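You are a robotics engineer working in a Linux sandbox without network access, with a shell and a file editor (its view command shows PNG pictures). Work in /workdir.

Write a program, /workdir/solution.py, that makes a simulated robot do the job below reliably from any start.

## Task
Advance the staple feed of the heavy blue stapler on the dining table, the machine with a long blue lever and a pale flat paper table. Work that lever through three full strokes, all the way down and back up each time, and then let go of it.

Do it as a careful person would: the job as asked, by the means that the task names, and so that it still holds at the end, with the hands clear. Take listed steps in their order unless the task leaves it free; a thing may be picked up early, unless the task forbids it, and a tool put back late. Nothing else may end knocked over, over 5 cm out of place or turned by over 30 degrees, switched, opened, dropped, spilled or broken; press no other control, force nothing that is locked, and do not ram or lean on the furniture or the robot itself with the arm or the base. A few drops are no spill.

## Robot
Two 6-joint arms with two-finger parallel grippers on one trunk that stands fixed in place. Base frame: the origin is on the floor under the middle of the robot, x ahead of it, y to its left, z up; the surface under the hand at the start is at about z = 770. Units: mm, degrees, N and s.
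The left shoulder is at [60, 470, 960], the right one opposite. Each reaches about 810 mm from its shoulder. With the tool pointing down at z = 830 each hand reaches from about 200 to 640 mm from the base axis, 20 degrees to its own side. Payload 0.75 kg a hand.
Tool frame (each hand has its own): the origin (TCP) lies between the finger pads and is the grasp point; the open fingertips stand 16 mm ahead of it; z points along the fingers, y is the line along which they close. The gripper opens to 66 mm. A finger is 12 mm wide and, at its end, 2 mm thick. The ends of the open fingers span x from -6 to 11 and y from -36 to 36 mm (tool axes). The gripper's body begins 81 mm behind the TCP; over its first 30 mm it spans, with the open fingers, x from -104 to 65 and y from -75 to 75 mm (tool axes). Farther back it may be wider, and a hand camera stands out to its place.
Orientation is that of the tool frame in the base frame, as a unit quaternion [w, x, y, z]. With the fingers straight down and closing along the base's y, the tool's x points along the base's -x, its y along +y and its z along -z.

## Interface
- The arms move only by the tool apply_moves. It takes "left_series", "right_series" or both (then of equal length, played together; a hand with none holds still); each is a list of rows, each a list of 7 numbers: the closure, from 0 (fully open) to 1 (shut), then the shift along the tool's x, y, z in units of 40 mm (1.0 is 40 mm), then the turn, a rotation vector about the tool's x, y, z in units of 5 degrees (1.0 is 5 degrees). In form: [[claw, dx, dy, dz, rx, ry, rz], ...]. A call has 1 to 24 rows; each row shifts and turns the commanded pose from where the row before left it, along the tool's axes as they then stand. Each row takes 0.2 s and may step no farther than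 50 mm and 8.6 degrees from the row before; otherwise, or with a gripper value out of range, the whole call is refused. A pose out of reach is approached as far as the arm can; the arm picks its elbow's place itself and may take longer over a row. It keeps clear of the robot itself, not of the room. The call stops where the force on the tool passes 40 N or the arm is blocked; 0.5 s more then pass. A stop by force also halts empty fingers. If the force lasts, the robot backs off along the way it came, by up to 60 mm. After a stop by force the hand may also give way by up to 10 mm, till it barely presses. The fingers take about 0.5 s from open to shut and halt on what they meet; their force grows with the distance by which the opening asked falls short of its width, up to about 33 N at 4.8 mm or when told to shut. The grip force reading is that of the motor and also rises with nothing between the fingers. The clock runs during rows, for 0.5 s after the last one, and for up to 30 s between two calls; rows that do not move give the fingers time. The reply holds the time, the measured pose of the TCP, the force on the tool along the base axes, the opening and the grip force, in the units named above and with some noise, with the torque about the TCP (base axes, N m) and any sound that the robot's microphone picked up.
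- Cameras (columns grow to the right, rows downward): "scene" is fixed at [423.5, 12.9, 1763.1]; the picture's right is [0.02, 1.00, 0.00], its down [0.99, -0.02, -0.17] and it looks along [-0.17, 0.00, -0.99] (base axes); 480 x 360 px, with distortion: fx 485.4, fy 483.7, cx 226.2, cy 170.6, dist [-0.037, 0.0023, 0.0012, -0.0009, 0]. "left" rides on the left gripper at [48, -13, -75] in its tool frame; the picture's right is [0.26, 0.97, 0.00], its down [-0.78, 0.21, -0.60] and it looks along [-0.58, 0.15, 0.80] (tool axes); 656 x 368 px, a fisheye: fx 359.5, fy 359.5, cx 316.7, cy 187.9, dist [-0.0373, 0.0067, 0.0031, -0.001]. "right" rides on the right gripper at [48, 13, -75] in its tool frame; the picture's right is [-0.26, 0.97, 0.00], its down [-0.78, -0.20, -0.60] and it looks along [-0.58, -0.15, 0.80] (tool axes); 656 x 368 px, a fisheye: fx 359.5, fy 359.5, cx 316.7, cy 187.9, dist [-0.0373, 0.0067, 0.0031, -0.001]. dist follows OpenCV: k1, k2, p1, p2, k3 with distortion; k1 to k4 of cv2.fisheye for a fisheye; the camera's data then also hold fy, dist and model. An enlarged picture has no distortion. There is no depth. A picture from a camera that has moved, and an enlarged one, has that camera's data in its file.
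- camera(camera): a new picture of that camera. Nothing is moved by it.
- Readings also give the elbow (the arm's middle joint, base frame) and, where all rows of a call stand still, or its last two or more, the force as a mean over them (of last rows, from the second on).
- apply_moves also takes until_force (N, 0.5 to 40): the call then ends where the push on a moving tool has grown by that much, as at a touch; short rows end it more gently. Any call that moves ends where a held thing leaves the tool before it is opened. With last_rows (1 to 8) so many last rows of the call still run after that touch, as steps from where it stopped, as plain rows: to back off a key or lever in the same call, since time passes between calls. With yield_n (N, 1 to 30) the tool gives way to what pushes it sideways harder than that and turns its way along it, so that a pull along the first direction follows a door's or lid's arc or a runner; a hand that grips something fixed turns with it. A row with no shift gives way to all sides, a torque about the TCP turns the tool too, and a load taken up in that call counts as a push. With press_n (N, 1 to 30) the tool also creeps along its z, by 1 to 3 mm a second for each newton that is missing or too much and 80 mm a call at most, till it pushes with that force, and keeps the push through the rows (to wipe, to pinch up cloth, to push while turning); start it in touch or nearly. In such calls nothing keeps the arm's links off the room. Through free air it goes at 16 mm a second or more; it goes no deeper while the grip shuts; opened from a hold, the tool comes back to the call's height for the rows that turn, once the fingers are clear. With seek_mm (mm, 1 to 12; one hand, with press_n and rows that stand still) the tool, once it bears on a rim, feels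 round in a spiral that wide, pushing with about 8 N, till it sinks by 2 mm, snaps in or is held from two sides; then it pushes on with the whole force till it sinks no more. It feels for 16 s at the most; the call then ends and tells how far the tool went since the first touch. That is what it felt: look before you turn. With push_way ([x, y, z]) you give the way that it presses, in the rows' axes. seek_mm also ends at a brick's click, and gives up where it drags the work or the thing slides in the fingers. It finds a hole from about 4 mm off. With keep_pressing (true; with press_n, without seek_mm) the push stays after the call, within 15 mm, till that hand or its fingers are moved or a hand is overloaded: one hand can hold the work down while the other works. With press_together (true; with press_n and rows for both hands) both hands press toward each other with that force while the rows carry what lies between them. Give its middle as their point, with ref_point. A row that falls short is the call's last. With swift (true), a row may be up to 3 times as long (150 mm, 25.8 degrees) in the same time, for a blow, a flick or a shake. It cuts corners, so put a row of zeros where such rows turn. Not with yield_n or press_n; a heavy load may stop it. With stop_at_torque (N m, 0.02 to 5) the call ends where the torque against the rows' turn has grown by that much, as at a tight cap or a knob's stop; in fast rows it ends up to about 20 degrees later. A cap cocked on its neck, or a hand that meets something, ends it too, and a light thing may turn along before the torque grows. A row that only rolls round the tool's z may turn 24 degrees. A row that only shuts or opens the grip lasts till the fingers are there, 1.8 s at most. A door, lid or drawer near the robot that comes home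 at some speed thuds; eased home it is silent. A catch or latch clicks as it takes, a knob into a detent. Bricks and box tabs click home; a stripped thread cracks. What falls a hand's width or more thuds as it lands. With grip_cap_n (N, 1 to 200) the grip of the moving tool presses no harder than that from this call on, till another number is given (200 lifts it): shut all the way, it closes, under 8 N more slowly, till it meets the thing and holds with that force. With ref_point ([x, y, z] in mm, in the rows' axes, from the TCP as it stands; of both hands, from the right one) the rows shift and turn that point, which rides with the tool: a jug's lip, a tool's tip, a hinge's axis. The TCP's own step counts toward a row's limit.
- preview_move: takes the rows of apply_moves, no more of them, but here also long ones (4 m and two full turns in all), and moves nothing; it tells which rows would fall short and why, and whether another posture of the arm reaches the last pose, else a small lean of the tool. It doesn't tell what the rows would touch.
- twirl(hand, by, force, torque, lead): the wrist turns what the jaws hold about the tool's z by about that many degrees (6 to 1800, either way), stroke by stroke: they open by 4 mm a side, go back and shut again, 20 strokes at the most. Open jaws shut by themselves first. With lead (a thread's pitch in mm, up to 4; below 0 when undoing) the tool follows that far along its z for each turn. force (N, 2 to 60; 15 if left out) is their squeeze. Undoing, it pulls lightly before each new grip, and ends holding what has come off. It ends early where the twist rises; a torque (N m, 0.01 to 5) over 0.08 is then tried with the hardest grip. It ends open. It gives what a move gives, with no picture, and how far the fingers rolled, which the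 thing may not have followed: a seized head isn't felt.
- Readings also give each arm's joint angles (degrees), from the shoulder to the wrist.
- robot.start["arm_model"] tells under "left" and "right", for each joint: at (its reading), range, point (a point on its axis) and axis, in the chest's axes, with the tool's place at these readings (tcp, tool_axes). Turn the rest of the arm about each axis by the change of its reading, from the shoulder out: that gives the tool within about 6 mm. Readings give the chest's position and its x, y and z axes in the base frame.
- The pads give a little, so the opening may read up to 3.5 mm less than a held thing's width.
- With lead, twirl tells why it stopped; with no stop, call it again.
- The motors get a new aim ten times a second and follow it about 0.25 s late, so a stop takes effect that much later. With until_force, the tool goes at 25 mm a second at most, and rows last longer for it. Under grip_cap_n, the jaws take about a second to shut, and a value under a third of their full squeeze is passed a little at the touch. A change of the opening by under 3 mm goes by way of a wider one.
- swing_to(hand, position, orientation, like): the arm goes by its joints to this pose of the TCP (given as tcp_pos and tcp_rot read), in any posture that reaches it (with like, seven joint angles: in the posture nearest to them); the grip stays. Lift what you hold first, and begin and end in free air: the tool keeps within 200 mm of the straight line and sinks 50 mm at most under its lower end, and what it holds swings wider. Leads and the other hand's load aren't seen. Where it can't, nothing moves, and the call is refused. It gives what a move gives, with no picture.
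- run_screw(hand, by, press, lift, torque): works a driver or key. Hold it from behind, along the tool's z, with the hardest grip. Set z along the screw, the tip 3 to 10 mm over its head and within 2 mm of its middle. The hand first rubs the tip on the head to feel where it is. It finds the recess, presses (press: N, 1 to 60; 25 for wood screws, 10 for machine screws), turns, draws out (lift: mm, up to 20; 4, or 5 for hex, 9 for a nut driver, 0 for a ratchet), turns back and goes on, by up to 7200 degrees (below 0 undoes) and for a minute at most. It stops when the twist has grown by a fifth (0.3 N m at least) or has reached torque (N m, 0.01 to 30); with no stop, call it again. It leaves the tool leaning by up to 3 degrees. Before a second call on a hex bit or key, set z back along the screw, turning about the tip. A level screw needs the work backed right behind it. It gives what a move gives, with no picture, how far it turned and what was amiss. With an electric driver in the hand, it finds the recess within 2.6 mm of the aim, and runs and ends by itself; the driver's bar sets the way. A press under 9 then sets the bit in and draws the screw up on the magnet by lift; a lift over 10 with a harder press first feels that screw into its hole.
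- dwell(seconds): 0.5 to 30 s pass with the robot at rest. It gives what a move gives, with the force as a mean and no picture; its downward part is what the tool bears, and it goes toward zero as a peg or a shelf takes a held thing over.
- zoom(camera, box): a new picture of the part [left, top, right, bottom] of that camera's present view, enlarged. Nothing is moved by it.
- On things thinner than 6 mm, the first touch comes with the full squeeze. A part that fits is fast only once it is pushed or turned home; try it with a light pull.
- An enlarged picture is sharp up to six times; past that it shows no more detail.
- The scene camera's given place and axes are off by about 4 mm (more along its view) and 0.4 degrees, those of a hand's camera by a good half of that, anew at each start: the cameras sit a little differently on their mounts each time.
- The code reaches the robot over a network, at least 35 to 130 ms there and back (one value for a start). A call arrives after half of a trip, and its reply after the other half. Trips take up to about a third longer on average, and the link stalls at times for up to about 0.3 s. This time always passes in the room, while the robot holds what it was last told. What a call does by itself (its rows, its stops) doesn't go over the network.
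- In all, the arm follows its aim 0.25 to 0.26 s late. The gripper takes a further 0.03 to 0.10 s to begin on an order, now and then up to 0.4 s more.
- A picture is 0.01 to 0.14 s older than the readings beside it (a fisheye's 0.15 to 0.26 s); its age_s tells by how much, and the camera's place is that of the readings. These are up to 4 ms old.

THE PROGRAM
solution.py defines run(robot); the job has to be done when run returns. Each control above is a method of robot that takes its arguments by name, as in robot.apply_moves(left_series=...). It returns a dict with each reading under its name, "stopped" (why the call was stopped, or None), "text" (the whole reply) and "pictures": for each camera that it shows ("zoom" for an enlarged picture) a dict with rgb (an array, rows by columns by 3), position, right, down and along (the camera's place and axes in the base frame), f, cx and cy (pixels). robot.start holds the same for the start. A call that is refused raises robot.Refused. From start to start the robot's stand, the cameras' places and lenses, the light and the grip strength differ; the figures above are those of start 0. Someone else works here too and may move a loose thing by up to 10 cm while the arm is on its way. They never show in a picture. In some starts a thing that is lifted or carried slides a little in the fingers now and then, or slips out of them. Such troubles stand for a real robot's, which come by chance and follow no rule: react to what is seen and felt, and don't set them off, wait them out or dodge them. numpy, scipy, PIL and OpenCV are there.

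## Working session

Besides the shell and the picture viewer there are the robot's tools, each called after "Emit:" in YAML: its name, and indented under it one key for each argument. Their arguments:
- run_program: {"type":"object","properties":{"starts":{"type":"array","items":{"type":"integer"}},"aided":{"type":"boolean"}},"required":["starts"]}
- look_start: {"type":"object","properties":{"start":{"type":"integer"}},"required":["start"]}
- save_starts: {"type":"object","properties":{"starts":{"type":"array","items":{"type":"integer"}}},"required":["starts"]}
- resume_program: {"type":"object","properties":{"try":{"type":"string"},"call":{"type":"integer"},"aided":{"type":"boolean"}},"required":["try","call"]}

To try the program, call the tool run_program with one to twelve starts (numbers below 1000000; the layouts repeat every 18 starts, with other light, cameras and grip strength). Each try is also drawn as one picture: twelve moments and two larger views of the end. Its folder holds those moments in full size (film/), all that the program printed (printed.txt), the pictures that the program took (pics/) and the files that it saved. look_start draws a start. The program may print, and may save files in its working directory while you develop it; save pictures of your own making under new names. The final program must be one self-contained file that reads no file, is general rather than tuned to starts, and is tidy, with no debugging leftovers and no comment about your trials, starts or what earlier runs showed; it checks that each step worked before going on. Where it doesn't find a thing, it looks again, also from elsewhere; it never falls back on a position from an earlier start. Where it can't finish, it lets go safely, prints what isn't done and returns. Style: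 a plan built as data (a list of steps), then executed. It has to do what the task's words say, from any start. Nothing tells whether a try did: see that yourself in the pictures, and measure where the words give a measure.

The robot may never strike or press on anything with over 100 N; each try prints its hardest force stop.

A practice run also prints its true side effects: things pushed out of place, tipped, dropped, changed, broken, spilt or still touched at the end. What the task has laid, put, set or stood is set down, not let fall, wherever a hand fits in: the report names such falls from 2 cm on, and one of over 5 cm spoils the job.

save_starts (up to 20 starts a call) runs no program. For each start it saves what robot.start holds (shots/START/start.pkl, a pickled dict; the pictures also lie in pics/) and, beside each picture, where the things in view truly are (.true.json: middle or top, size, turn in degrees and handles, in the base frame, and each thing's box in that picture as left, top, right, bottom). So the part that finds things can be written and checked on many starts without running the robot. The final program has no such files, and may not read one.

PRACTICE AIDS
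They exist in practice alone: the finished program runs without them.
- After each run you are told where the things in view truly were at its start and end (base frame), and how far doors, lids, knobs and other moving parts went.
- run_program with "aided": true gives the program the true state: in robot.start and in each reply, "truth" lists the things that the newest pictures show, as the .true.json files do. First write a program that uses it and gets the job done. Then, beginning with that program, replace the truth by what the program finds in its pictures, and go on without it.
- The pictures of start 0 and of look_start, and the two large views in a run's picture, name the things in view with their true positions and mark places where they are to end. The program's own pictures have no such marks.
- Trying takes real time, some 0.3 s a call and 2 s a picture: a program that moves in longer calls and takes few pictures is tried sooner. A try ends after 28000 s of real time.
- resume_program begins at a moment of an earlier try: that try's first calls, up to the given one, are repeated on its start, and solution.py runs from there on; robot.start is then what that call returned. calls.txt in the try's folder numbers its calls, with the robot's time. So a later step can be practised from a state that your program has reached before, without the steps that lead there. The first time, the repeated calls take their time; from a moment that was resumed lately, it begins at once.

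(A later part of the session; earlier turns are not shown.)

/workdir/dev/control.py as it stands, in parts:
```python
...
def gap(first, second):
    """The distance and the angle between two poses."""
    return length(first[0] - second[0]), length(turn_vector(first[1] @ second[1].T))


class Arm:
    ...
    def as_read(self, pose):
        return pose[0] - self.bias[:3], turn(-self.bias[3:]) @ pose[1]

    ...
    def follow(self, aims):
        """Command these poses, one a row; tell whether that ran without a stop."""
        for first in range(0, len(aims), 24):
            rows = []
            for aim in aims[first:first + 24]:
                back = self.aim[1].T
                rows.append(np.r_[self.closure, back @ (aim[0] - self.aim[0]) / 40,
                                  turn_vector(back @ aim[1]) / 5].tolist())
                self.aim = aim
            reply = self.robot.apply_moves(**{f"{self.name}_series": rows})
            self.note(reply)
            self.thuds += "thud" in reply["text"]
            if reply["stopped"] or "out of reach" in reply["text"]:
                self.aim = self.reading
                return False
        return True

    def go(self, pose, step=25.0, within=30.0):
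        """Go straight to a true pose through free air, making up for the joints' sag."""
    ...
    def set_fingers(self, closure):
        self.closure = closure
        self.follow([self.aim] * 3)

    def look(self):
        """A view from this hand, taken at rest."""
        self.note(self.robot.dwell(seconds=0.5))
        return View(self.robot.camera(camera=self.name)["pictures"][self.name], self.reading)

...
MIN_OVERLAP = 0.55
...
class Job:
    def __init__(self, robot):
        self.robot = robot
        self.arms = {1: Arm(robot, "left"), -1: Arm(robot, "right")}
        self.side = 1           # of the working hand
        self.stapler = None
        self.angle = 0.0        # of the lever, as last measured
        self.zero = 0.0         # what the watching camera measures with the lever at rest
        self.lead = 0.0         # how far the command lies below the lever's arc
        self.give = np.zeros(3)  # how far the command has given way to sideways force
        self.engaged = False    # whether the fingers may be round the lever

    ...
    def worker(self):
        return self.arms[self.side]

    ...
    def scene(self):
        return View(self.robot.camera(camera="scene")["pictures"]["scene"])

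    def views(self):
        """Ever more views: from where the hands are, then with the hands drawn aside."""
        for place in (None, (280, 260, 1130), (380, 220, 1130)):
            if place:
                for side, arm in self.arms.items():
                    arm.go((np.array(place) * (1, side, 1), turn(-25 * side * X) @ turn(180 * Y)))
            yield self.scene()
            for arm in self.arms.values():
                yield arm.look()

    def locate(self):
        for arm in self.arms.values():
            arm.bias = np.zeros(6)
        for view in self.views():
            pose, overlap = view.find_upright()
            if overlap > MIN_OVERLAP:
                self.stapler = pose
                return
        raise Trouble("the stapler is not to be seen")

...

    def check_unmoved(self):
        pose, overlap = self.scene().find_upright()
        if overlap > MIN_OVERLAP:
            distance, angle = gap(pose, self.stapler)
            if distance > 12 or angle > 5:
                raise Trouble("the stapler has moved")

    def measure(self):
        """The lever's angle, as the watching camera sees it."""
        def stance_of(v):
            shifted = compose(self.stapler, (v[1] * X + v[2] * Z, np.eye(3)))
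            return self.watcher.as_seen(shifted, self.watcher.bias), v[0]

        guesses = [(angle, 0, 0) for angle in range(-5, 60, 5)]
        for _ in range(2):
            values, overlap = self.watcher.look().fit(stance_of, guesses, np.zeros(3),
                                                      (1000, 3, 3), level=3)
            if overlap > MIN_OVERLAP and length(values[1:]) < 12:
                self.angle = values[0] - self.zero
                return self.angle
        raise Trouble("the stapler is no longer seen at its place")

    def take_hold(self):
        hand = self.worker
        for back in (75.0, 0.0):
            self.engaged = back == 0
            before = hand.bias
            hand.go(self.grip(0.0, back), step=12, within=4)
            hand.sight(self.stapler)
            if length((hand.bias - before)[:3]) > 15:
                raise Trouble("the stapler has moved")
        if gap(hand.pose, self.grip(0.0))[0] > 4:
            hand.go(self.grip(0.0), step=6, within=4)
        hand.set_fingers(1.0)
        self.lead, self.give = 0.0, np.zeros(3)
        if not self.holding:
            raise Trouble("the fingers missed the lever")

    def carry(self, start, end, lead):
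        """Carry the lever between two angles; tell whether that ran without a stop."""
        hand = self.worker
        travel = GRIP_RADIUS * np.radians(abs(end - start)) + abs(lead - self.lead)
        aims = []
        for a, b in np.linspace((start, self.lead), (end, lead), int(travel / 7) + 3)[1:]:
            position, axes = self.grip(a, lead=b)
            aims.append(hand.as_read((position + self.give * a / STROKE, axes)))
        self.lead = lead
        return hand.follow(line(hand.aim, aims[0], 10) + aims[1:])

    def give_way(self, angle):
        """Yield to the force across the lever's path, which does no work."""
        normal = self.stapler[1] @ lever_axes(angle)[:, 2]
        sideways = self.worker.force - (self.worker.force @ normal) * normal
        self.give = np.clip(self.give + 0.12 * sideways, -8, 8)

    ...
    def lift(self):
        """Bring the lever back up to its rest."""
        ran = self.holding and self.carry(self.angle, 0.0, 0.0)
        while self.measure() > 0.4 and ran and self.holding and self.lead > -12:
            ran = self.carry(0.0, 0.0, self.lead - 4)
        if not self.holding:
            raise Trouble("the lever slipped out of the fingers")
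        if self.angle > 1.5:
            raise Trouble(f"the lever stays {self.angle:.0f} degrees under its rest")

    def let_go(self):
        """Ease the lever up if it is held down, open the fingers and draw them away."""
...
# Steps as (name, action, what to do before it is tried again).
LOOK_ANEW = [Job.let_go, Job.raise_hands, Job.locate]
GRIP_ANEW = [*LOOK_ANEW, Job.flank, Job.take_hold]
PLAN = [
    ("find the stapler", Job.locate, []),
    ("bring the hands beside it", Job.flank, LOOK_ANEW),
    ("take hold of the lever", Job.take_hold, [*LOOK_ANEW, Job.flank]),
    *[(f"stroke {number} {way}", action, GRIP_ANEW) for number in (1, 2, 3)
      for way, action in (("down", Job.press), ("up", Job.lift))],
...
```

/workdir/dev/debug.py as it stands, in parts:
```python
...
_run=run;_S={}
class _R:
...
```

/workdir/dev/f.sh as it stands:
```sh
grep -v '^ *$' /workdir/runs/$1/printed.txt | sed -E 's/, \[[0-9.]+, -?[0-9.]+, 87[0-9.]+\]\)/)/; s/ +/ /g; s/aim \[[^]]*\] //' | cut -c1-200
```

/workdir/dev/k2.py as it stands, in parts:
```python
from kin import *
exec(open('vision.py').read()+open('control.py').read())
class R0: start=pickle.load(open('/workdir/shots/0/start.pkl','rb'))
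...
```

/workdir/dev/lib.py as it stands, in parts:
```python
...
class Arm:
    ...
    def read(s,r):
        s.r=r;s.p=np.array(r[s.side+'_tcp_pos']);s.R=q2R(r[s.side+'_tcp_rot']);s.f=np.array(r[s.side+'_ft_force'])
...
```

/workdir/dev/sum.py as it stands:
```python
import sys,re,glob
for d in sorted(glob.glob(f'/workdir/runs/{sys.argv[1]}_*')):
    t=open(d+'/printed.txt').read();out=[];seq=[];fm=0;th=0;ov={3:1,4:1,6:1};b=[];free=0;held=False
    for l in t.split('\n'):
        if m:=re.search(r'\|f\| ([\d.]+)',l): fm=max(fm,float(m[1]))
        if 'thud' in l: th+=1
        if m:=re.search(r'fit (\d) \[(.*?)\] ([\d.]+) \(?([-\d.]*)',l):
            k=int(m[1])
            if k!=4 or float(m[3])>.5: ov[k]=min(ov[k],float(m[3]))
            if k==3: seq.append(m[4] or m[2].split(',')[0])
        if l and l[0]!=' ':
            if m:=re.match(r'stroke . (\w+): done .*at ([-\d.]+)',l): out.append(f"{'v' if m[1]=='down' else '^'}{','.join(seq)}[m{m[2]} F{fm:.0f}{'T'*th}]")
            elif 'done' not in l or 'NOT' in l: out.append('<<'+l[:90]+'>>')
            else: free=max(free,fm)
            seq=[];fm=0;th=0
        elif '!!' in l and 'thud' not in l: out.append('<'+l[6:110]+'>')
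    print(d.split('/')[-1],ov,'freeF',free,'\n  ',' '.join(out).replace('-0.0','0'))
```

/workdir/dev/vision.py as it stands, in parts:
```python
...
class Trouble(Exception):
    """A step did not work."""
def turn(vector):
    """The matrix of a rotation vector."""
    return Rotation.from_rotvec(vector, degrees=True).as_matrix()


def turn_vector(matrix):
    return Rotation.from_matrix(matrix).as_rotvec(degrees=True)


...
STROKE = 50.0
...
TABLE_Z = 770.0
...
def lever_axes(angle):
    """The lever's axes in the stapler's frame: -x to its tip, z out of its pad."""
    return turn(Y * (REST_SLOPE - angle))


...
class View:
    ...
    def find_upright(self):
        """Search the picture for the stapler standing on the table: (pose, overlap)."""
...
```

```bash
cd /workdir/dev; python3 - <<'E'
s=open('control.py').read()
old=s[s.index('    def views(self):'):s.index('    def locate(self):')]
new='''    def views(self):
        """Ever more views: the scene as it is, then with the hands aside and from them."""
        yield self.scene()
        for place in ((280, 260, 1130), (380, 220, 1130)):
            for side, arm in self.arms.items():
                arm.go((np.array(place) * (1, side, 1), turn(-25 * side * X) @ turn(180 * Y)))
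            yield self.scene()
            for arm in self.arms.values():
                yield arm.look()

'''
s=s.replace(old,new)
old=s[s.index('    def check_unmoved(self):'):s.index('    def measure(self):')]
new='''    def check_unmoved(self):
        view = self.scene()
        pose, overlap = view.find_upright()
        if overlap > max(MIN_OVERLAP, view.overlap((self.stapler, 0.0)) + 0.1):
            distance, angle = gap(pose, self.stapler)
            if distance > 12 or angle > 5:
                raise Trouble("the stapler has moved")

'''
s=s.replace(old,new)
open('control.py','w').write(s)
E
cat > test_views.py <<'E'

def run(robot):
    _S.clear();job=Job(_R(robot))
    for v in job.views():
        pose,ov=v.find_upright()
        print('VIEW',v.picture.get('model'),pose and (pose[0],turn_vector(pose[1])[2]),ov)
    print(' \n'*1300)
E
cat vision.py control.py debug.py test_views.py > ../solution.py
```

```text
(no output)
```

Emit:
run_program:
  starts: [210,212,205]
  aided: true

```text
start 210: the program ran to its end; ended at 20 s after 15 calls; force stops 0; side effects: none; picture: runs/017_start210/film.png
truly, at the start (base frame, mm): heavy stapler lever middle [483.0, 20.0, 959.0], turned to -0.0 degrees (shut 0.0, open 50.0); bill booklet middle [390.0, 25.0, 791.0], turned -90.0 degrees; heavy stapler middle [428.0, 20.0, 826.0], turned -90.0 degrees
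truly, at the end (base frame, mm): heavy stapler lever middle [483.0, 20.0, 959.0], turned to -0.0 degrees (shut 0.0, open 50.0); bill booklet middle [390.0, 25.0, 791.0], turned -90.0 degrees; heavy stapler middle [428.0, 20.0, 826.0], turned -90.0 degrees; heavy stapler staple magazine middle [573.0, 20.0, 827.0], slid to 0.0 (shut 0.0, open 85.0); bill booklet middle [592.0, -190.0, 771.0], turned 178.0 degrees; small envelope middle [575.0, -395.0, 772.0], turned -92.0 degrees
truly, parts that move: heavy stapler lever turns from 0 (shut) to 50 (open) degrees: -0 at the start, -0 to -0 on the way, -0 at the end; heavy stapler staple magazine slides from 0 (shut) to 85 (open) mm: 0 at the start, 0 to 0 on the way, 0 at the end

start 212: the program ran to its end; ended at 21 s after 15 calls; force stops 0; side effects: none; picture: runs/017_start212/film.png
truly, at the start (base frame, mm): heavy stapler lever middle [483.0, 20.0, 959.0], turned to -0.0 degrees (shut 0.0, open 50.0); bill booklet middle [390.0, 25.0, 791.0], turned -90.0 degrees; heavy stapler middle [428.0, 20.0, 826.0], turned -90.0 degrees; heavy stapler staple magazine middle [573.0, 20.0, 827.0], slid to 0.0 (shut 0.0, open 85.0)
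truly, at the end (base frame, mm): heavy stapler lever middle [483.0, 20.0, 959.0], turned to -0.0 degrees (shut 0.0, open 50.0); bill booklet middle [390.0, 25.0, 791.0], turned -90.0 degrees; heavy stapler middle [428.0, 20.0, 826.0], turned -90.0 degrees; heavy stapler staple magazine middle [573.0, 20.0, 827.0], slid to 0.0 (shut 0.0, open 85.0); bill booklet middle [592.0, -190.0, 771.0], turned 178.0 degrees; small envelope middle [575.0, -395.0, 772.0], turned -92.0 degrees
truly, parts that move: heavy stapler lever turns from 0 (shut) to 50 (open) degrees: -0 at the start, -0 to -0 on the way, -0 at the end; heavy stapler staple magazine slides from 0 (shut) to 85 (open) mm: 0 at the start, 0 to 0 on the way, 0 at the end

start 205: the program ran to its end; ended at 20 s after 15 calls; force stops 0; side effects: none; picture: runs/017_start205/film.png
truly, at the start (base frame, mm): heavy stapler lever middle [483.0, 20.0, 959.0], turned to -0.0 degrees (shut 0.0, open 50.0); bill booklet middle [390.0, 25.0, 791.0], turned -90.0 degrees; heavy stapler middle [428.0, 20.0, 826.0], turned -90.0 degrees; heavy stapler staple magazine middle [573.0, 20.0, 827.0], slid to 0.0 (shut 0.0, open 85.0)
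truly, at the end (base frame, mm): heavy stapler lever middle [483.0, 20.0, 959.0], turned to -0.0 degrees (shut 0.0, open 50.0); bill booklet middle [390.0, 25.0, 791.0], turned -90.0 degrees; heavy stapler middle [428.0, 20.0, 826.0], turned -90.0 degrees; heavy stapler staple magazine middle [573.0, 20.0, 827.0], slid to 0.0 (shut 0.0, open 85.0); bill booklet middle [592.0, -190.0, 771.0], turned 178.0 degrees; small envelope middle [575.0, -395.0, 772.0], turned -92.0 degrees
truly, parts that move: heavy stapler lever turns from 0 (shut) to 50 (open) degrees: -0 at the start, -0 to -0 on the way, -0 at the end; heavy stapler staple magazine slides from 0 (shut) to 85 (open) mm: 0 at the start, 0 to 0 on the way, 0 at the end
```

```bash
cd /workdir/dev; cat vision.py control.py > ../solution.py; for s in 210 212 205; do grep -E "VIEW|!!" ../runs/017_start$s/printed.txt | sed 's/np.float64//; s/array//' | cut -c1-110; done; python3 sheet.py ../runs/017_start210/pics; cat sheet.py
```

```text
VIEW radial (([526.2,  15.3, 869.9]), (-0.9676091685367813)) 0.8523250222206116
VIEW radial (([526. ,  15.3, 870.7]), (-0.45902478381831524)) 0.8578446507453918
VIEW fisheye (([517.7,  32.7, 870.7]), (-2.202291882124305)) 0.735929012298584
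VIEW fisheye (([522.5,  33.8, 871. ]), (2.05104853598903)) 0.9044371843338013
VIEW radial (([525.6,  15.4, 871. ]), (-0.5607318592157648)) 0.8549123406410217
VIEW fisheye (([522. ,  29.4, 868.9]), (-0.6329361464160844)) 0.7948163151741028
VIEW fisheye (([523.5,  33.5, 871.2]), (0.2344836075587212)) 0.8534576892852783
VIEW radial (([530. ,  19.5, 871. ]), (-0.05769952880376588)) 0.8612943291664124
VIEW radial (([530.2,  19.6, 871. ]), (-0.006098736720396493)) 0.863490879535675
VIEW fisheye (([536.7,   1. , 871.1]), (-5.649243285482472)) 0.794945478439331
VIEW fisheye (([384.5, 727.8, 870.6]), (-114.24325759316386)) 0.5101708769798279
VIEW radial (([530. ,  19.5, 871. ]), (-0.07573443175143726)) 0.8631865382194519
VIEW fisheye (([533.4,  12.1, 870.7]), (-5.445657387467172)) 0.8156840801239014
VIEW fisheye (([542. ,  29.7, 871. ]), (-1.9823008360411363)) 0.854354739189148
VIEW radial (([531.7,   9.7, 871.1]), (-0.18168140493573054)) 0.8186773061752319
VIEW radial (([531.5,   9.6, 871. ]), (-0.21886713441473837)) 0.8314169645309448
VIEW fisheye (([539.5,   3.6, 870. ]), (2.2157249946617594)) 0.7102813124656677
VIEW fisheye (([525. ,  11.2, 870.9]), (-3.800846048055312)) 0.7678994536399841
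VIEW radial (([531.3,   9.6, 871. ]), (-0.163995508657937)) 0.8288325667381287
VIEW fisheye (([536.4,  -0.5, 869.2]), (3.3563030080065315)) 0.7855888605117798
VIEW fisheye (([531.3,  19.4, 870.4]), (-2.0875898470647254)) 0.7421233654022217
import sys,glob,cv2,numpy as np,os
d=sys.argv[1];pat=sys.argv[2].split(',') if len(sys.argv)>2 else ['']
cols=int(sys.argv[3]) if len(sys.argv)>3 else 3
W=1440//cols;H=W*368//656
fs=[f for f in sorted(glob.glob(d+'/*.png')) if any(p in os.path.basename(f) for p in pat) and not os.path.basename(f).startswith('000')]
o=[]
for f in fs:
    m=cv2.imread(f);s=min(W/m.shape[1],H/m.shape[0]);m=cv2.resize(m,None,fx=s,fy=s,interpolation=cv2.INTER_AREA)[:H,:W]
    b=np.zeros((H,W,3),np.uint8);b[:m.shape[0],:m.shape[1]]=m;cv2.putText(b,os.path.basename(f)[:-4],(4,16),0,.5,(0,255,255));o.append(b)
while len(o)%cols:o.append(o[0]*0)
cv2.imwrite('/workdir/pics/c.png',np.vstack([np.hstack(o[i:i+cols]) for i in range(0,len(o),cols)]))
```

View /workdir/pics/c.png

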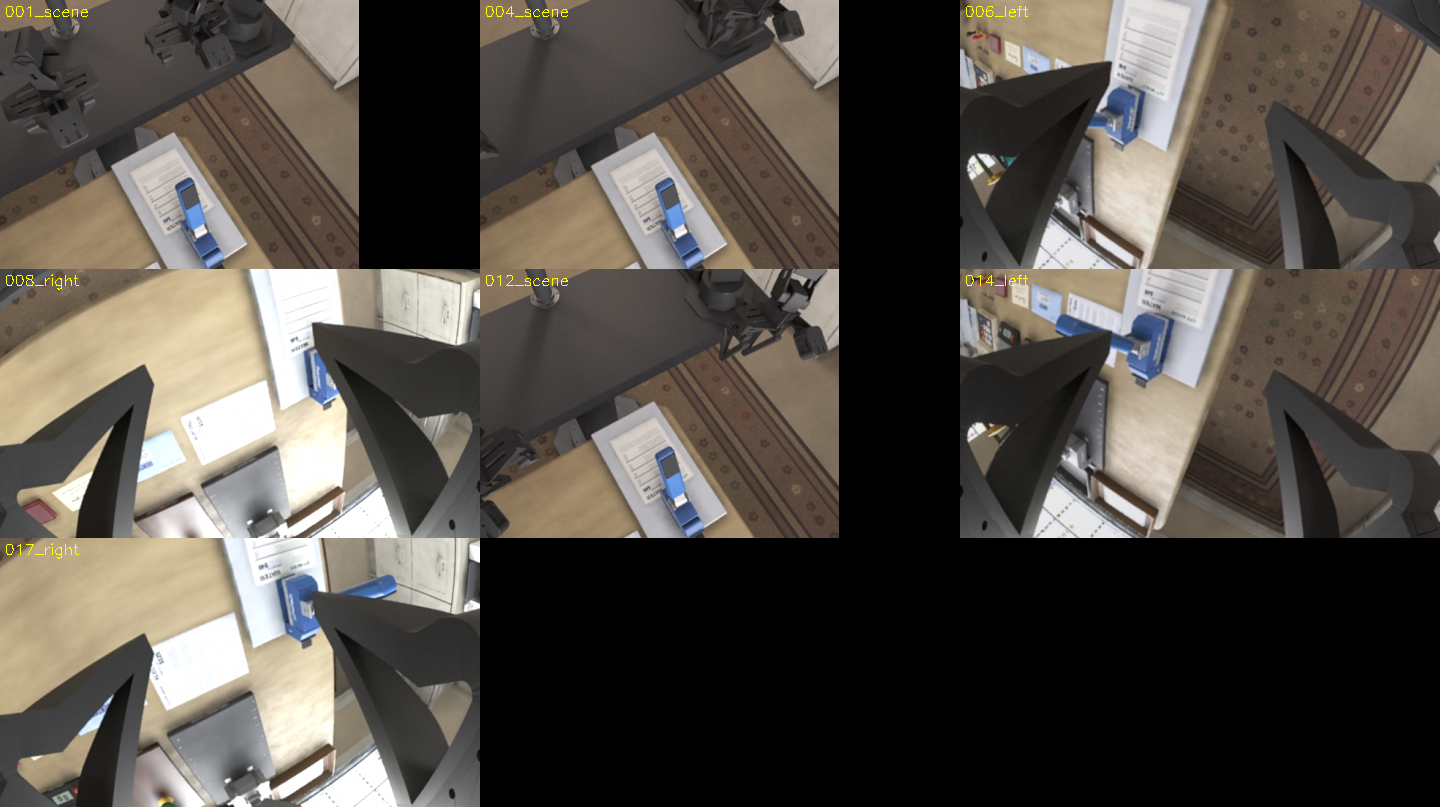

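```bash
cd /workdir/dev; sed -i 's/for place in ((280, 260, 1130), (380, 220, 1130)):/for place in ((380, 240, 1130), (280, 280, 1130)):/; s/turn(-25 \* side \* X)/turn(-40 * side * X)/' control.py
cat > test_faults.py <<'E'

_scene,_locate,_flank=Job.scene,Job.locate,Job.flank
def run(robot):
    _S.clear()
    P=[x for x in robot.start['truth'] if x['name']=='heavy stapler lever'][0]['pivot']
    plan=list(PLAN)
    def stale(d):
        def f(job):
            job.stapler=(job.stapler[0]+d,job.stapler[1]);print('INJECT stale',d)
        return f
    if P[1]<0:
        print('INJECT blank scene')
        def blank(s):
            v=_scene(s);v.blue*=0;return v
        Job.scene=blank
    elif P[0]<500: PLAN.insert(1,('inject',stale(np.array([40.,-70,0])),[]))
    else: PLAN.insert(2,('inject',stale(np.array([-45.,30,0])),[]))
    _run(_R(robot));PLAN[:]=plan;Job.scene=_scene
    print(' \n'*1300)
E
cat vision.py control.py debug.py test_faults.py > ../solution.py
```

```text
(no output)
```

Emit:
run_program:
  starts: [60,61,62,65]
  aided: true

```text
start 60: the program ran to its end; ended at 45 s after 20 calls; force stops 0; side effects: none; picture: runs/018_start60/film.png
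truly, at the start (base frame, mm): heavy stapler lever middle [433.0, 20.0, 959.0], turned to -0.0 degrees (shut 0.0, open 50.0); bill booklet middle [340.0, 25.0, 791.0], turned -90.0 degrees; heavy stapler middle [378.0, 20.0, 826.0], turned -90.0 degrees; heavy stapler staple magazine middle [523.0, 20.0, 827.0], slid to 0.0 (shut 0.0, open 85.0)
truly, at the end (base frame, mm): heavy stapler lever middle [433.0, 20.0, 959.0], turned to -0.0 degrees (shut 0.0, open 50.0); bill booklet middle [542.0, -190.0, 771.0], turned 178.0 degrees; heavy stapler staple magazine middle [523.0, 20.0, 827.0], slid to 0.0 (shut 0.0, open 85.0); bill booklet middle [340.0, 25.0, 791.0], turned -90.0 degrees; heavy stapler middle [378.0, 20.0, 826.0], turned -90.0 degrees; small envelope middle [525.0, -395.0, 772.0], turned -92.0 degrees
truly, parts that move: heavy stapler lever turns from 0 (shut) to 50 (open) degrees: -0 at the start, -0 to -0 on the way, -0 at the end; heavy stapler staple magazine slides from 0 (shut) to 85 (open) mm: 0 at the start, 0 to 0 on the way, 0 at the end

start 61: the program ran to its end; ended at 146 s after 110 calls; force stops 0; side effects: none; picture: runs/018_start61/film.png
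truly, at the start (base frame, mm): heavy stapler lever middle [483.0, 20.0, 959.0], turned to -0.0 degrees (shut 0.0, open 50.0); bill booklet middle [390.0, 25.0, 791.0], turned -90.0 degrees; heavy stapler middle [428.0, 20.0, 826.0], turned -90.0 degrees; heavy stapler staple magazine middle [573.0, 20.0, 827.0], slid to 0.0 (shut 0.0, open 85.0)
truly, at the end (base frame, mm): heavy stapler lever middle [483.0, 20.0, 959.0], turned to -0.0 degrees (shut 0.0, open 50.0); heavy stapler staple magazine middle [573.0, 20.0, 827.0], slid to 0.0 (shut 0.0, open 85.0); bill booklet middle [592.0, -190.0, 771.0], turned 178.0 degrees; heavy stapler middle [427.0, 20.0, 826.0], turned -90.0 degrees; bill booklet middle [390.0, 25.0, 791.0], turned -90.0 degrees; small envelope middle [575.0, -395.0, 772.0], turned -92.0 degrees
truly, parts that move: heavy stapler lever turns from 0 (shut) to 50 (open) degrees: -0 at the start, -0 to 50 on the way, -0 at the end; heavy stapler staple magazine slides from 0 (shut) to 85 (open) mm: 0 at the start, 0 to 0 on the way, 0 at the end; two-hole punch lever turns from 0 (shut) to 46 (open) degrees: -0 at the start, -0 to -0 on the way, -0 at the end; heavy stapler plunger slides from -1 (shut) to 14 (open) mm: 12.9 at the start, -0 to 14 on the way, -0 at the end

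start 62: the program ran to its end; ended at 133 s after 106 calls; force stops 0; side effects: none; picture: runs/018_start62/film.png
truly, at the start (base frame, mm): heavy stapler lever middle [483.0, -30.0, 959.0], turned to -0.0 degrees (shut 0.0, open 50.0); bill booklet middle [390.0, -25.0, 791.0], turned -90.0 degrees; heavy stapler middle [428.0, -30.0, 826.0], turned -90.0 degrees; heavy stapler staple magazine middle [573.0, -30.0, 827.0], slid to 0.0 (shut 0.0, open 85.0)
truly, at the end (base frame, mm): heavy stapler lever middle [483.0, -29.0, 959.0], turned to -0.0 degrees (shut 0.0, open 50.0); heavy stapler staple magazine middle [572.0, -30.0, 827.0], slid to 0.0 (shut 0.0, open 85.0); heavy stapler middle [427.0, -29.0, 826.0], turned -90.0 degrees; bill booklet middle [390.0, -24.0, 791.0], turned -90.0 degrees; bill booklet middle [592.0, -240.0, 771.0], turned 178.0 degrees; small envelope middle [575.0, -445.0, 772.0], turned -92.0 degrees
truly, parts that move: heavy stapler lever turns from 0 (shut) to 50 (open) degrees: -0 at the start, -0 to 50 on the way, -0 at the end; heavy stapler staple magazine slides from 0 (shut) to 85 (open) mm: 0 at the start, 0 to 0 on the way, 0 at the end; heavy stapler plunger slides from -1 (shut) to 14 (open) mm: 12.5 at the start, 0 to 14 on the way, 0.1 at the end

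start 65: the program ran to its end; ended at 121 s after 86 calls; force stops 0; side effects: none; picture: runs/018_start65/film.png
truly, at the start (base frame, mm): heavy stapler lever middle [483.0, -30.0, 959.0], turned to -0.0 degrees (shut 0.0, open 50.0); bill booklet middle [390.0, -25.0, 791.0], turned -90.0 degrees; heavy stapler middle [428.0, -30.0, 826.0], turned -90.0 degrees; heavy stapler staple magazine middle [573.0, -30.0, 827.0], slid to 0.0 (shut 0.0, open 85.0)
truly, at the end (base frame, mm): heavy stapler lever middle [483.0, -30.0, 959.0], turned to -0.0 degrees (shut 0.0, open 50.0); heavy stapler staple magazine middle [573.0, -30.0, 827.0], slid to 0.0 (shut 0.0, open 85.0); heavy stapler middle [427.0, -30.0, 826.0], turned -90.0 degrees; bill booklet middle [390.0, -25.0, 791.0], turned -90.0 degrees; bill booklet middle [592.0, -240.0, 771.0], turned 178.0 degrees; small envelope middle [575.0, -445.0, 772.0], turned -92.0 degrees
truly, parts that move: heavy stapler lever turns from 0 (shut) to 50 (open) degrees: -0 at the start, -0 to 50 on the way, -0 at the end; heavy stapler staple magazine slides from 0 (shut) to 85 (open) mm: 0 at the start, 0 to 0 on the way, 0 at the end; heavy stapler plunger slides from -1 (shut) to 14 (open) mm: 13.3 at the start, 0 to 14 on the way, -0 at the end
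```

```bash
cd /workdir/dev; cat vision.py control.py > ../solution.py; python3 sum.py 018; bash f.sh 018_start60; tail -5 ../runs/018_start60/calls.txt | cut -c1-200
```

```text
018_start60 {3: 1, 4: 0.687, 6: 1} freeF 0 
   <<INJECT stale [ 40. -70.   0.]>> <<bring the hands beside it: the stapler has moved>> <['left hand out of reach, approached as far as the arm can: row 10 (row 10: joint 6 at its end (1 is at > <<bring the hands beside it: the left hand does not settle at its place>> <['left hand out of reach, approached as far as the arm can: row 3 (row 3: joint 6 at its end (1 is at th> <<bring the hands beside it: the left hand does not settle at its place>> <<NOT DONE: bring the hands beside it; take hold of the lever; stroke 1 down; stroke 1 up; s>>
018_start61 {3: 0.809, 4: 0.79, 6: 0.811} freeF 20.8 
   <<INJECT stale [-45.  30.   0.]>> <<take hold of the lever: the stapler has moved>> v46.2,48.3,50.0,50.0,50.0[m49.2 F26T] ^0[m0.0 F26] v45.2,47.4,50.0,50.0,50.0[m49.2 F26T] ^0[m0 F28] v45.2,47.5,50.0,50.0,50.0[m49.2 F26] ^0[m-0.1 F34]
018_start62 {3: 0.805, 4: 0.77, 6: 0.811} freeF 18.3 
   <<INJECT blank scene>> v44.7,46.1,47.9,50.0,50.0,50.0[m49.0 F30T] ^0.9,0[m0.0 F14] v47.0,49.0,50.0,50.0,50.0[m48.7 F27T] ^0[m-0.2 F12] v47.4,49.2,50.0,50.0,50.0[m48.9 F27T] ^0.2[m0.1 F11]
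018_start65 {3: 0.856, 4: 0.581, 6: 0.869} freeF 18.5 
   <<INJECT blank scene>> v47.3,49.1,50.0,50.0,50.0[m49.4 F25T] ^0[m0.1 F16] v47.9,50.0,50.0,50.0[m49.3 F24T] ^0[m0.0 F21] v47.5,49.8,50.0,50.0[m49.3 F23] ^0[m0.1 F15]
 fit 4 [436.27, 20.35, 871.52, -177.98] 0.376 (-0.0)
 fit 4 [475.2, 20.67, 870.95, -0.54] 0.687 (-0.0)
find the stapler: done (lever last seen at 0.0 degrees)
INJECT stale [ 40. -70. 0.]
inject: done (lever last seen at 0.0 degrees)
 mv right 5.6 17 err [-1.2 -0.7 5.7] [ 0.1 -0.7 0.2] f [1.4 1.4 5.1] |f| 5.5 T [-0.3, -0.01, -0.32] w 66.0 (-0.0)
 mv left 10.2 20 err [-1.5 2. 0.1] [-0.1 0.3 0.1] f [-16.5 4.9 -8.9] |f| 19.4 T [-0.01, -0.29, 0.24] w 66.0 (-0.0)
 fit 4 [436.83, 20.38, 871.91, -178.16] 0.383 (-0.0)
 fit 4 [474.8, 20.58, 870.98, -0.43] 0.706 (-0.0)
bring the hands beside it: the stapler has moved
 fit 4 [438.08, 20.51, 871.25, -178.06] 0.375 (-0.0)
 fit 4 [474.59, 20.5, 870.16, -0.53] 0.707 (-0.0)
 !! ['left hand out of reach, approached as far as the arm can: row 10 (row 10: joint 6 at its end (1 is at the shoulder); short by 2.0 mm and 4.0 degrees)'] None
 mv left 17.2 28 err [0. 0. 0.] [0. 0. 0.] f [15.9 -5.4 4. ] |f| 17.3 T [0.13, 0.2, -0.4] w 66.0 (-0.0)
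 mv left 26.3 38 err [ 28.7 -28.5 27.7] [-0.5 84.4 49.2] f [ 0.5 1.8 -9. ] |f| 9.2 T [-0.04, 0.12, -0.05] w 66.0 (-0.0)
 mv left 27.6 3 err [ 25.4 -53.7 72.5] [-0.6 83.8 49.2] f [-0.3 0.6 -9.2] |f| 9.2 T [-0.25, -0.23, 0.2] w 66.0 (-0.0)
 mv left 29.1 4 err [-14.1 -81.4 125.8] [-0.9 83.3 48.7] f [11.6 -7.9 8. ] |f| 16.2 T [0.21, 0.3, -0.1] w 66.0 (-0.0)
 mv left 30.7 5 err [ -99. -100.9 156.1] [-1. 83.1 48.8] f [10.2 -8. 8.2] |f| 15.3 T [0.35, 0.33, -0.11] w 66.0 (-0.0)
 mv left 32.9 7 err [-216.3 -91.9 139.3] [-1.6 82.9 48.8] f [ 5.8 -8.9 6.7] |f| 12.6 T [0.4, 0.2, 0.03] w 66.0 (-0.0)
bring the hands beside it: the left hand does not settle at its place
 fit 4 [436.18, 20.43, 871.25, -177.94] 0.384 (-0.0)
 fit 4 [474.91, 20.61, 870.9, -0.52] 0.706 (-0.0)
 mv left 37.5 8 err [ 23.7 -25.2 40.9] [-2.3 83.7 48.3] f [-12.3 4. -6.3] |f| 14.4 T [-0.1, -0.14, 0.32] w 66.0 (-0.0)
 mv left 38.5 2 err [ 17.3 -55.5 78. ] [-1.1 83.5 49. ] f [ 6.8 -4.4 -1.9] |f| 8.3 T [-0.08, -0.02, 0.04] w 66.0 (-0.0)
 mv left 39.6 2 err [-25.9 -80.5 126.3] [-1.3 83.3 48.6] f [11.5 -6.9 7.3] |f| 15.3 T [0.27, 0.36, -0.16] w 66.0 (-0.0)
 mv left 41.0 3 err [-110.3 -93.8 149. ] [-1.3 83. 48.7] f [ 8.4 -8.1 6.9] |f| 13.6 T [0.28, 0.32, -0.09] w 66.0 (-0.0)
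 mv left 42.4 4 err [-220.6 -80.5 123.1] [-1.6 82.9 48.7] f [ 7.7 -8.5 6.4] |f| 13.1 T [0.29, 0.28, -0.02] w 66.0 (-0.0)
 !! ['left hand out of reach, approached as far as the arm can: row 3 (row 3: joint 6 at its end (1 is at the shoulder); short by 7.0 mm and 0.0 degrees)'] None
 mv left 43.6 4 err [0. 0. 0.] [0. 0. 0.] f [ 8.3 -7.9 5.5] |f| 12.7 T [0.14, 0.28, -0.27] w 66.0 (-0.0)
bring the hands beside it: the left hand does not settle at its place
 mv left 45.1 3 err [-1.3 1.8 -8.2] [0.5 0.3 0.4] f [ 1.9 -0.3 -10.4] |f| 10.6 T [-0.25, -0.17, 0.09] w 66.0 (-0.0)
NOT DONE: bring the hands beside it; take hold of the lever; stroke 1 down; stroke 1 up; stroke 2 down; stroke 2 up; stroke 3 down; stroke 3 up; let go of the lever; see that the lever stays up; raise
16 39.6 s apply_moves
17 41.0 s apply_moves
18 42.4 s apply_moves
19 43.6 s apply_moves
20 45.1 s apply_moves
```

```bash
cd /workdir/dev; bash f.sh 018_start61 | tail -62 | grep -v "^ fit 3" | cut -c1-170
```

```text
 fit 4 [530.72, 12.56, 870.67, -0.82] 0.792 (-0.0)
 mv left 52.9 7 err [-3. 2.3 2.7] [-0.1 -0.2 -0.3] f [-15.2 8.9 2.6] |f| 17.8 T [-0.16, -0.1, -0.34] w 66.1 (-0.0)
 mv left 53.7 1 err [-1.8 2.1 1.9] [-0.1 -0.2 -0.3] f [-15.5 8.4 2.8] |f| 17.9 T [-0.15, -0.13, -0.38] w 66.1 (-0.0)
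 fit 6 [-6.87, -8.36, 0.95, 1.3, -2.84, -5.64] 0.861 (-0.0)
 mv left 57.4 6 err [-1.3 3.3 1.1] [-0.1 -0.1 -0.2] f [-15.9 11.4 2.8] |f| 19.8 T [-0.18, -0.07, -0.35] w 66.1 (-0.0)
 fit 6 [-10.49, -12.31, -1.6, 2.01, -2.89, -5.89] 0.91 (-0.0)
 mv left 60.2 1 err [-1.9 0.3 -0.1] [ 0.2 0. -0.3] f [-9.3 4.6 2.3] |f| 10.6 T [0.22, -0.03, 0.05] w 66.1 (-0.0)
 mv left 61.8 3 err [-0.4 0.8 1.2] [-0. 0.1 -0. ] f [-11. 4.5 3.2] |f| 12.3 T [0.37, 0.23, -0.16] w 24.6 (0.1)
take hold of the lever: done (lever last seen at 0.0 degrees)
 mv left 67.2 24 err [12.9 -1.1 28.8] [-3.3 0.9 1.1] f [ 8.9 -3.5 17.3] |f| 19.8 T [0.59, 0.91, -0.04] w 26.7 (46.1)
 !! ['heard: thud'] None
 mv left 69.7 3 err [15. -0.5 33.4] [-4.1 0.6 1.7] f [ 8.4 -0.3 14.8] |f| 17.0 T [-0.79, 0.77, -0.26] w 26.7 (48.0)
 mv left 72.3 3 err [17.3 -0.4 37.7] [-4.7 0.4 2. ] f [ 6.5 1.4 22.7] |f| 23.7 T [-0.17, 0.8, -0.31] w 27.0 (50.0)
 mv left 74.6 2 err [18.8 -0.5 41.4] [-5.5 0.9 2.1] f [ 4.3 2.6 22.8] |f| 23.3 T [-0.37, 0.79, -0.43] w 27.0 (50.0)
 mv left 77.1 2 err [20.8 -0.8 45.1] [-5.8 0.6 2.3] f [ 8.6 1.9 24.2] |f| 25.8 T [-0.45, 0.83, -0.45] w 27.5 (50.0)
stroke 1 down: done (lever last seen at 49.2 degrees)
 mv left 85.3 28 err [-0.9 1.9 3.1] [-0.2 0.2 -0.2] f [-20.4 16.4 4.4] |f| 26.5 T [-0.11, 0.12, -0.07] w 24.6 (-0.0)
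stroke 1 up: done (lever last seen at 0.0 degrees)
 mv left 92.0 24 err [12. -0.7 32. ] [-3.6 0.5 0.6] f [ 0.2 6.3 20.7] |f| 21.6 T [0.58, 0.79, -0.11] w 27.0 (45.1)
 mv left 94.5 3 err [14.8 -1.2 36. ] [-4.4 0.5 1. ] f [ 6.9 -0.7 17.4] |f| 18.7 T [-0.63, 0.6, -0.55] w 27.0 (47.2)
 !! ['heard: thud'] None
 mv left 97.3 3 err [16.7 -0.9 38.3] [-4.7 -0.1 1.5] f [ 3.4 1.1 20.2] |f| 20.5 T [-0.75, 0.68, -0.12] w 27.0 (49.9)
 mv left 99.6 2 err [18.5 -1. 41.8] [-5.2 0.3 1.7] f [ 6.9 0.6 24.8] |f| 25.7 T [-0.27, 0.83, -0.37] w 27.3 (50.0)
 mv left 101.9 2 err [20.2 -1. 45.4] [-5.8 0.2 2.1] f [10.9 0.7 21.6] |f| 24.2 T [-0.52, 0.8, -0.5] w 27.5 (50.0)
stroke 2 down: done (lever last seen at 49.2 degrees)
 mv left 110.0 28 err [-1.5 2.5 4. ] [-0.4 0.2 -0.4] f [-20.3 18.4 3.2] |f| 27.6 T [-0.49, 0.04, -0.45] w 24.6 (-0.0)
stroke 2 up: done (lever last seen at -0.0 degrees)
 mv left 117.0 24 err [12.1 -1.3 32.1] [-3.6 0.7 0.5] f [ 2.2 5.7 21.3] |f| 22.2 T [0.46, 0.8, -0.19] w 27.0 (45.1)
 mv left 119.6 3 err [14.6 -1.7 35.6] [-4.2 0.3 1. ] f [ 0.7 3.8 20. ] |f| 20.4 T [-0.5, 0.7, -0.18] w 27.0 (47.3)
 mv left 122.3 3 err [16.9 -1.6 37.9] [-4.8 -0.2 1.5] f [ 7.2 -2.3 18.4] |f| 19.9 T [-0.79, 0.59, -0.13] w 27.0 (50.0)
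 mv left 124.7 2 err [18.3 -1.4 41.6] [-5.4 0.7 1.6] f [ 5.3 1.6 22.3] |f| 23.0 T [-0.61, 0.77, -0.47] w 27.0 (50.0)
 mv left 127.1 2 err [20.2 -1.7 45.2] [-5.9 0. 1.8] f [ 9.9 1.7 23.6] |f| 25.6 T [-0.53, 0.83, -0.53] w 27.5 (50.0)
stroke 3 down: done (lever last seen at 49.2 degrees)
 mv left 135.3 28 err [-1.1 1.8 4.4] [-0.1 0. -0.8] f [-25.2 21.6 4.9] |f| 33.6 T [0.13, 0.12, 0.01] w 24.6 (-0.0)
stroke 3 up: done (lever last seen at -0.1 degrees)
 mv left 138.1 3 err [2.9 1.3 1. ] [-0. 0.1 -0. ] f [-13. 8. 2.7] |f| 15.5 T [0.06, -0.02, -0.1] w 65.5 (-0.0)
 mv left 140.9 11 err [ 4.2 -1.3 -12. ] [-0.1 1.6 0. ] f [17.6 -5.4 -7.6] |f| 19.9 T [0.22, 0.1, 0.36] w 65.5 (-0.0)
let go of the lever: done (lever last seen at -0.1 degrees)
see that the lever stays up: done (lever last seen at -0.2 degrees)
 mv left 143.9 5 err [ 4. 0.7 -14.5] [-0.2 2.3 -0.5] f [-1.4 -0.8 -9.3] |f| 9.4 T [-0.25, -0.04, -0.31] w 65.5 (-0.0)
 mv right 145.9 7 err [ 0.9 0.4 -17.7] [-0.4 2.1 -0.1] f [ 1.5 0.8 -8.7] |f| 8.9 T [0.16, -0.27, -0.21] w 66.1 (-0.0)
raise the hands clear: done (lever last seen at -0.2 degrees)
```

```bash
cd /workdir/dev; python3 - <<'E'
s=open('control.py').read()
def rep(a,b):
    global s
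    assert s.count(a)==1,a
    s=s.replace(a,b)
rep('''            if reply["stopped"] or "out of reach" in reply["text"]:
''','''            astray = gap(self.reading, self.aim)[1] > (25 if self.closure else 10)
            if reply["stopped"] or "out of reach" in reply["text"] or astray:
''')
rep('"""Command these poses, one a row; tell whether that ran without a stop."""','"""Command these poses, one a row; tell whether the hand followed to the end."""')
rep(s[s.index('    def views(self):'):s.index('    def locate(self):')],'''    def draw_aside(self, ahead=380.0):
        """Take the raised hands out of the scene's view, wrists unwound, looking inward."""
        for side, arm in self.arms.items():
            position = np.array([ahead, 240.0 * side, TABLE_Z + 360.0])
            arm.go((position, turn(-40 * side * X) @ turn(180 * Y)))

    def views(self):
        """Ever more views: the scene as it is, then with the hands aside and from them."""
        yield self.scene()
        for ahead in (380.0, 280.0):
            self.draw_aside(ahead)
            yield self.scene()
            for arm in self.arms.values():
                yield arm.look()

''')
rep("LOOK_ANEW = [Job.let_go, Job.raise_hands, Job.locate]","LOOK_ANEW = [Job.let_go, Job.raise_hands, Job.draw_aside, Job.locate]")
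rep('''        self.give = np.zeros(3)  # how far the command has given way to sideways force
''','''        self.give = {}          # how far it has given way sideways, at each end of the arc
''')
rep("self.lead, self.give = 0.0, np.zeros(3)","self.lead, self.give = 0.0, {0.0: np.zeros(3), STROKE: np.zeros(3)}")
rep('''            aims.append(hand.as_read((position + self.give * a / STROKE, axes)))
''','''            give = self.give[0.0] + (self.give[STROKE] - self.give[0.0]) * a / STROKE
            aims.append(hand.as_read((position + give, axes)))
''')
rep('''    def give_way(self, angle):''','''    def give_way(self, end):''')
rep("lever_axes(angle)[:, 2]\n        sideways","lever_axes(end)[:, 2]\n        sideways")
rep("self.give = np.clip(self.give + 0.12 * sideways, -8, 8)","self.give[end] = np.clip(self.give[end] + 0.12 * sideways, -8, 8)")
rep('''degrees under its rest")
''','''degrees under its rest")
        self.give_way(0.0)
''')
open('control.py','w').write(s)
E
cat > test_faults.py <<'E'

def run(robot):
    _S.clear()
    P=[x for x in robot.start['truth'] if x['name']=='heavy stapler lever'][0]['pivot']
    plan=list(PLAN)
    def stale(d):
        def f(job):
            job.stapler=(job.stapler[0]+d,job.stapler[1]);print('INJECT stale',d)
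        return f
    def slip(job):
        print('INJECT open fingers');job.worker.set_fingers(0.0);job.worker.closure=0.01
    if P[1]<0:
        PLAN.insert(5,('inject',slip,[]))
        PLAN.insert(1,('inject',stale(np.array([-30.,90,0])),[]))
    elif P[0]<500: PLAN.insert(1,('inject',stale(np.array([40.,-70,0])),[]))
    else: PLAN.insert(2,('inject',stale(np.array([-45.,30,0])),[]))
    _run(_R(robot));PLAN[:]=plan
    print(' \n'*1300)
E
sed -i "/PLAN.insert(5/d" test_faults.py
cat vision.py control.py debug.py test_faults.py > ../solution.py; python3 -m py_compile ../solution.py
```

```text
(no output)
```

Emit:
run_program:
  starts: [60,61,62,63]
  aided: true

```text
start 60: the program ran to its end; ended at 146 s after 94 calls; force stops 0; side effects: none; picture: runs/019_start60/film.png
truly, at the start (base frame, mm): heavy stapler lever middle [433.0, 20.0, 959.0], turned to -0.0 degrees (shut 0.0, open 50.0); bill booklet middle [340.0, 25.0, 791.0], turned -90.0 degrees; heavy stapler middle [378.0, 20.0, 826.0], turned -90.0 degrees; heavy stapler staple magazine middle [523.0, 20.0, 827.0], slid to 0.0 (shut 0.0, open 85.0)
truly, at the end (base frame, mm): heavy stapler lever middle [433.0, 20.0, 959.0], turned to -0.0 degrees (shut 0.0, open 50.0); heavy stapler staple magazine middle [523.0, 20.0, 827.0], slid to 0.0 (shut 0.0, open 85.0); bill booklet middle [542.0, -190.0, 771.0], turned 178.0 degrees; heavy stapler middle [377.0, 19.0, 826.0], turned -90.0 degrees; bill booklet middle [340.0, 25.0, 791.0], turned -90.0 degrees; small envelope middle [525.0, -395.0, 772.0], turned -92.0 degrees
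truly, parts that move: heavy stapler lever turns from 0 (shut) to 50 (open) degrees: -0 at the start, -0 to 50 on the way, -0 at the end; heavy stapler staple magazine slides from 0 (shut) to 85 (open) mm: 0 at the start, 0 to 0 on the way, 0 at the end; two-hole punch lever turns from 0 (shut) to 46 (open) degrees: -0 at the start, -0 to -0 on the way, -0 at the end; heavy stapler plunger slides from -1 (shut) to 14 (open) mm: 13.2 at the start, 0 to 14 on the way, 0 at the end

start 61: the program ran to its end; ended at 160 s after 114 calls; force stops 0; side effects: none; picture: runs/019_start61/film.png
truly, at the start (base frame, mm): heavy stapler lever middle [483.0, 20.0, 959.0], turned to -0.0 degrees (shut 0.0, open 50.0); bill booklet middle [390.0, 25.0, 791.0], turned -90.0 degrees; heavy stapler middle [428.0, 20.0, 826.0], turned -90.0 degrees; heavy stapler staple magazine middle [573.0, 20.0, 827.0], slid to 0.0 (shut 0.0, open 85.0)
truly, at the end (base frame, mm): heavy stapler lever middle [483.0, 20.0, 959.0], turned to -0.0 degrees (shut 0.0, open 50.0); heavy stapler staple magazine middle [572.0, 20.0, 827.0], slid to 0.0 (shut 0.0, open 85.0); bill booklet middle [592.0, -190.0, 771.0], turned 178.0 degrees; heavy stapler middle [427.0, 20.0, 826.0], turned -90.0 degrees; bill booklet middle [390.0, 25.0, 791.0], turned -90.0 degrees; small envelope middle [575.0, -395.0, 772.0], turned -92.0 degrees
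truly, parts that move: heavy stapler lever turns from 0 (shut) to 50 (open) degrees: -0 at the start, -0 to 50 on the way, -0 at the end; heavy stapler staple magazine slides from 0 (shut) to 85 (open) mm: 0 at the start, 0 to 0 on the way, 0 at the end; two-hole punch lever turns from 0 (shut) to 46 (open) degrees: -0 at the start, -0 to -0 on the way, -0 at the end; heavy stapler plunger slides from -1 (shut) to 14 (open) mm: 12.9 at the start, -0 to 14 on the way, 0 at the end

start 62: the program ran to its end; ended at 147 s after 94 calls; force stops 0; side effects: none; picture: runs/019_start62/film.png
truly, at the start (base frame, mm): heavy stapler lever middle [483.0, -30.0, 959.0], turned to -0.0 degrees (shut 0.0, open 50.0); bill booklet middle [390.0, -25.0, 791.0], turned -90.0 degrees; heavy stapler middle [428.0, -30.0, 826.0], turned -90.0 degrees; heavy stapler staple magazine middle [573.0, -30.0, 827.0], slid to 0.0 (shut 0.0, open 85.0)
truly, at the end (base frame, mm): heavy stapler lever middle [483.0, -30.0, 959.0], turned to -0.0 degrees (shut 0.0, open 50.0); heavy stapler staple magazine middle [573.0, -30.0, 827.0], slid to 0.0 (shut 0.0, open 85.0); heavy stapler middle [427.0, -30.0, 826.0], turned -90.0 degrees; bill booklet middle [390.0, -25.0, 791.0], turned -90.0 degrees; bill booklet middle [592.0, -240.0, 771.0], turned 178.0 degrees; small envelope middle [575.0, -445.0, 772.0], turned -92.0 degrees
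truly, parts that move: heavy stapler lever turns from 0 (shut) to 50 (open) degrees: -0 at the start, -0 to 50 on the way, -0 at the end; heavy stapler staple magazine slides from 0 (shut) to 85 (open) mm: 0 at the start, 0 to 0 on the way, 0 at the end; heavy stapler plunger slides from -1 (shut) to 14 (open) mm: 13.1 at the start, 0 to 14 on the way, 0 at the end

start 63: the program ran to its end; ended at 138 s after 98 calls; force stops 0; side effects: none; picture: runs/019_start63/film.png
truly, at the start (base frame, mm): heavy stapler lever middle [433.0, 20.0, 959.0], turned to -0.0 degrees (shut 0.0, open 50.0); bill booklet middle [340.0, 25.0, 791.0], turned -90.0 degrees; heavy stapler middle [378.0, 20.0, 826.0], turned -90.0 degrees; heavy stapler staple magazine middle [523.0, 20.0, 827.0], slid to 0.0 (shut 0.0, open 85.0)
truly, at the end (base frame, mm): heavy stapler lever middle [433.0, 20.0, 959.0], turned to -0.0 degrees (shut 0.0, open 50.0); heavy stapler staple magazine middle [523.0, 20.0, 827.0], slid to 0.0 (shut 0.0, open 85.0); bill booklet middle [542.0, -190.0, 771.0], turned 178.0 degrees; heavy stapler middle [377.0, 20.0, 826.0], turned -90.0 degrees; bill booklet middle [340.0, 25.0, 791.0], turned -90.0 degrees
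truly, parts that move: heavy stapler lever turns from 0 (shut) to 50 (open) degrees: -0 at the start, -0 to 50 on the way, -0 at the end; heavy stapler staple magazine slides from 0 (shut) to 85 (open) mm: 0 at the start, 0 to 0 on the way, 0 at the end; two-hole punch lever turns from 0 (shut) to 46 (open) degrees: -0 at the start, -0 to -0 on the way, -0 at the end; heavy stapler plunger slides from -1 (shut) to 14 (open) mm: 12.7 at the start, -0 to 14 on the way, -0 at the end
```

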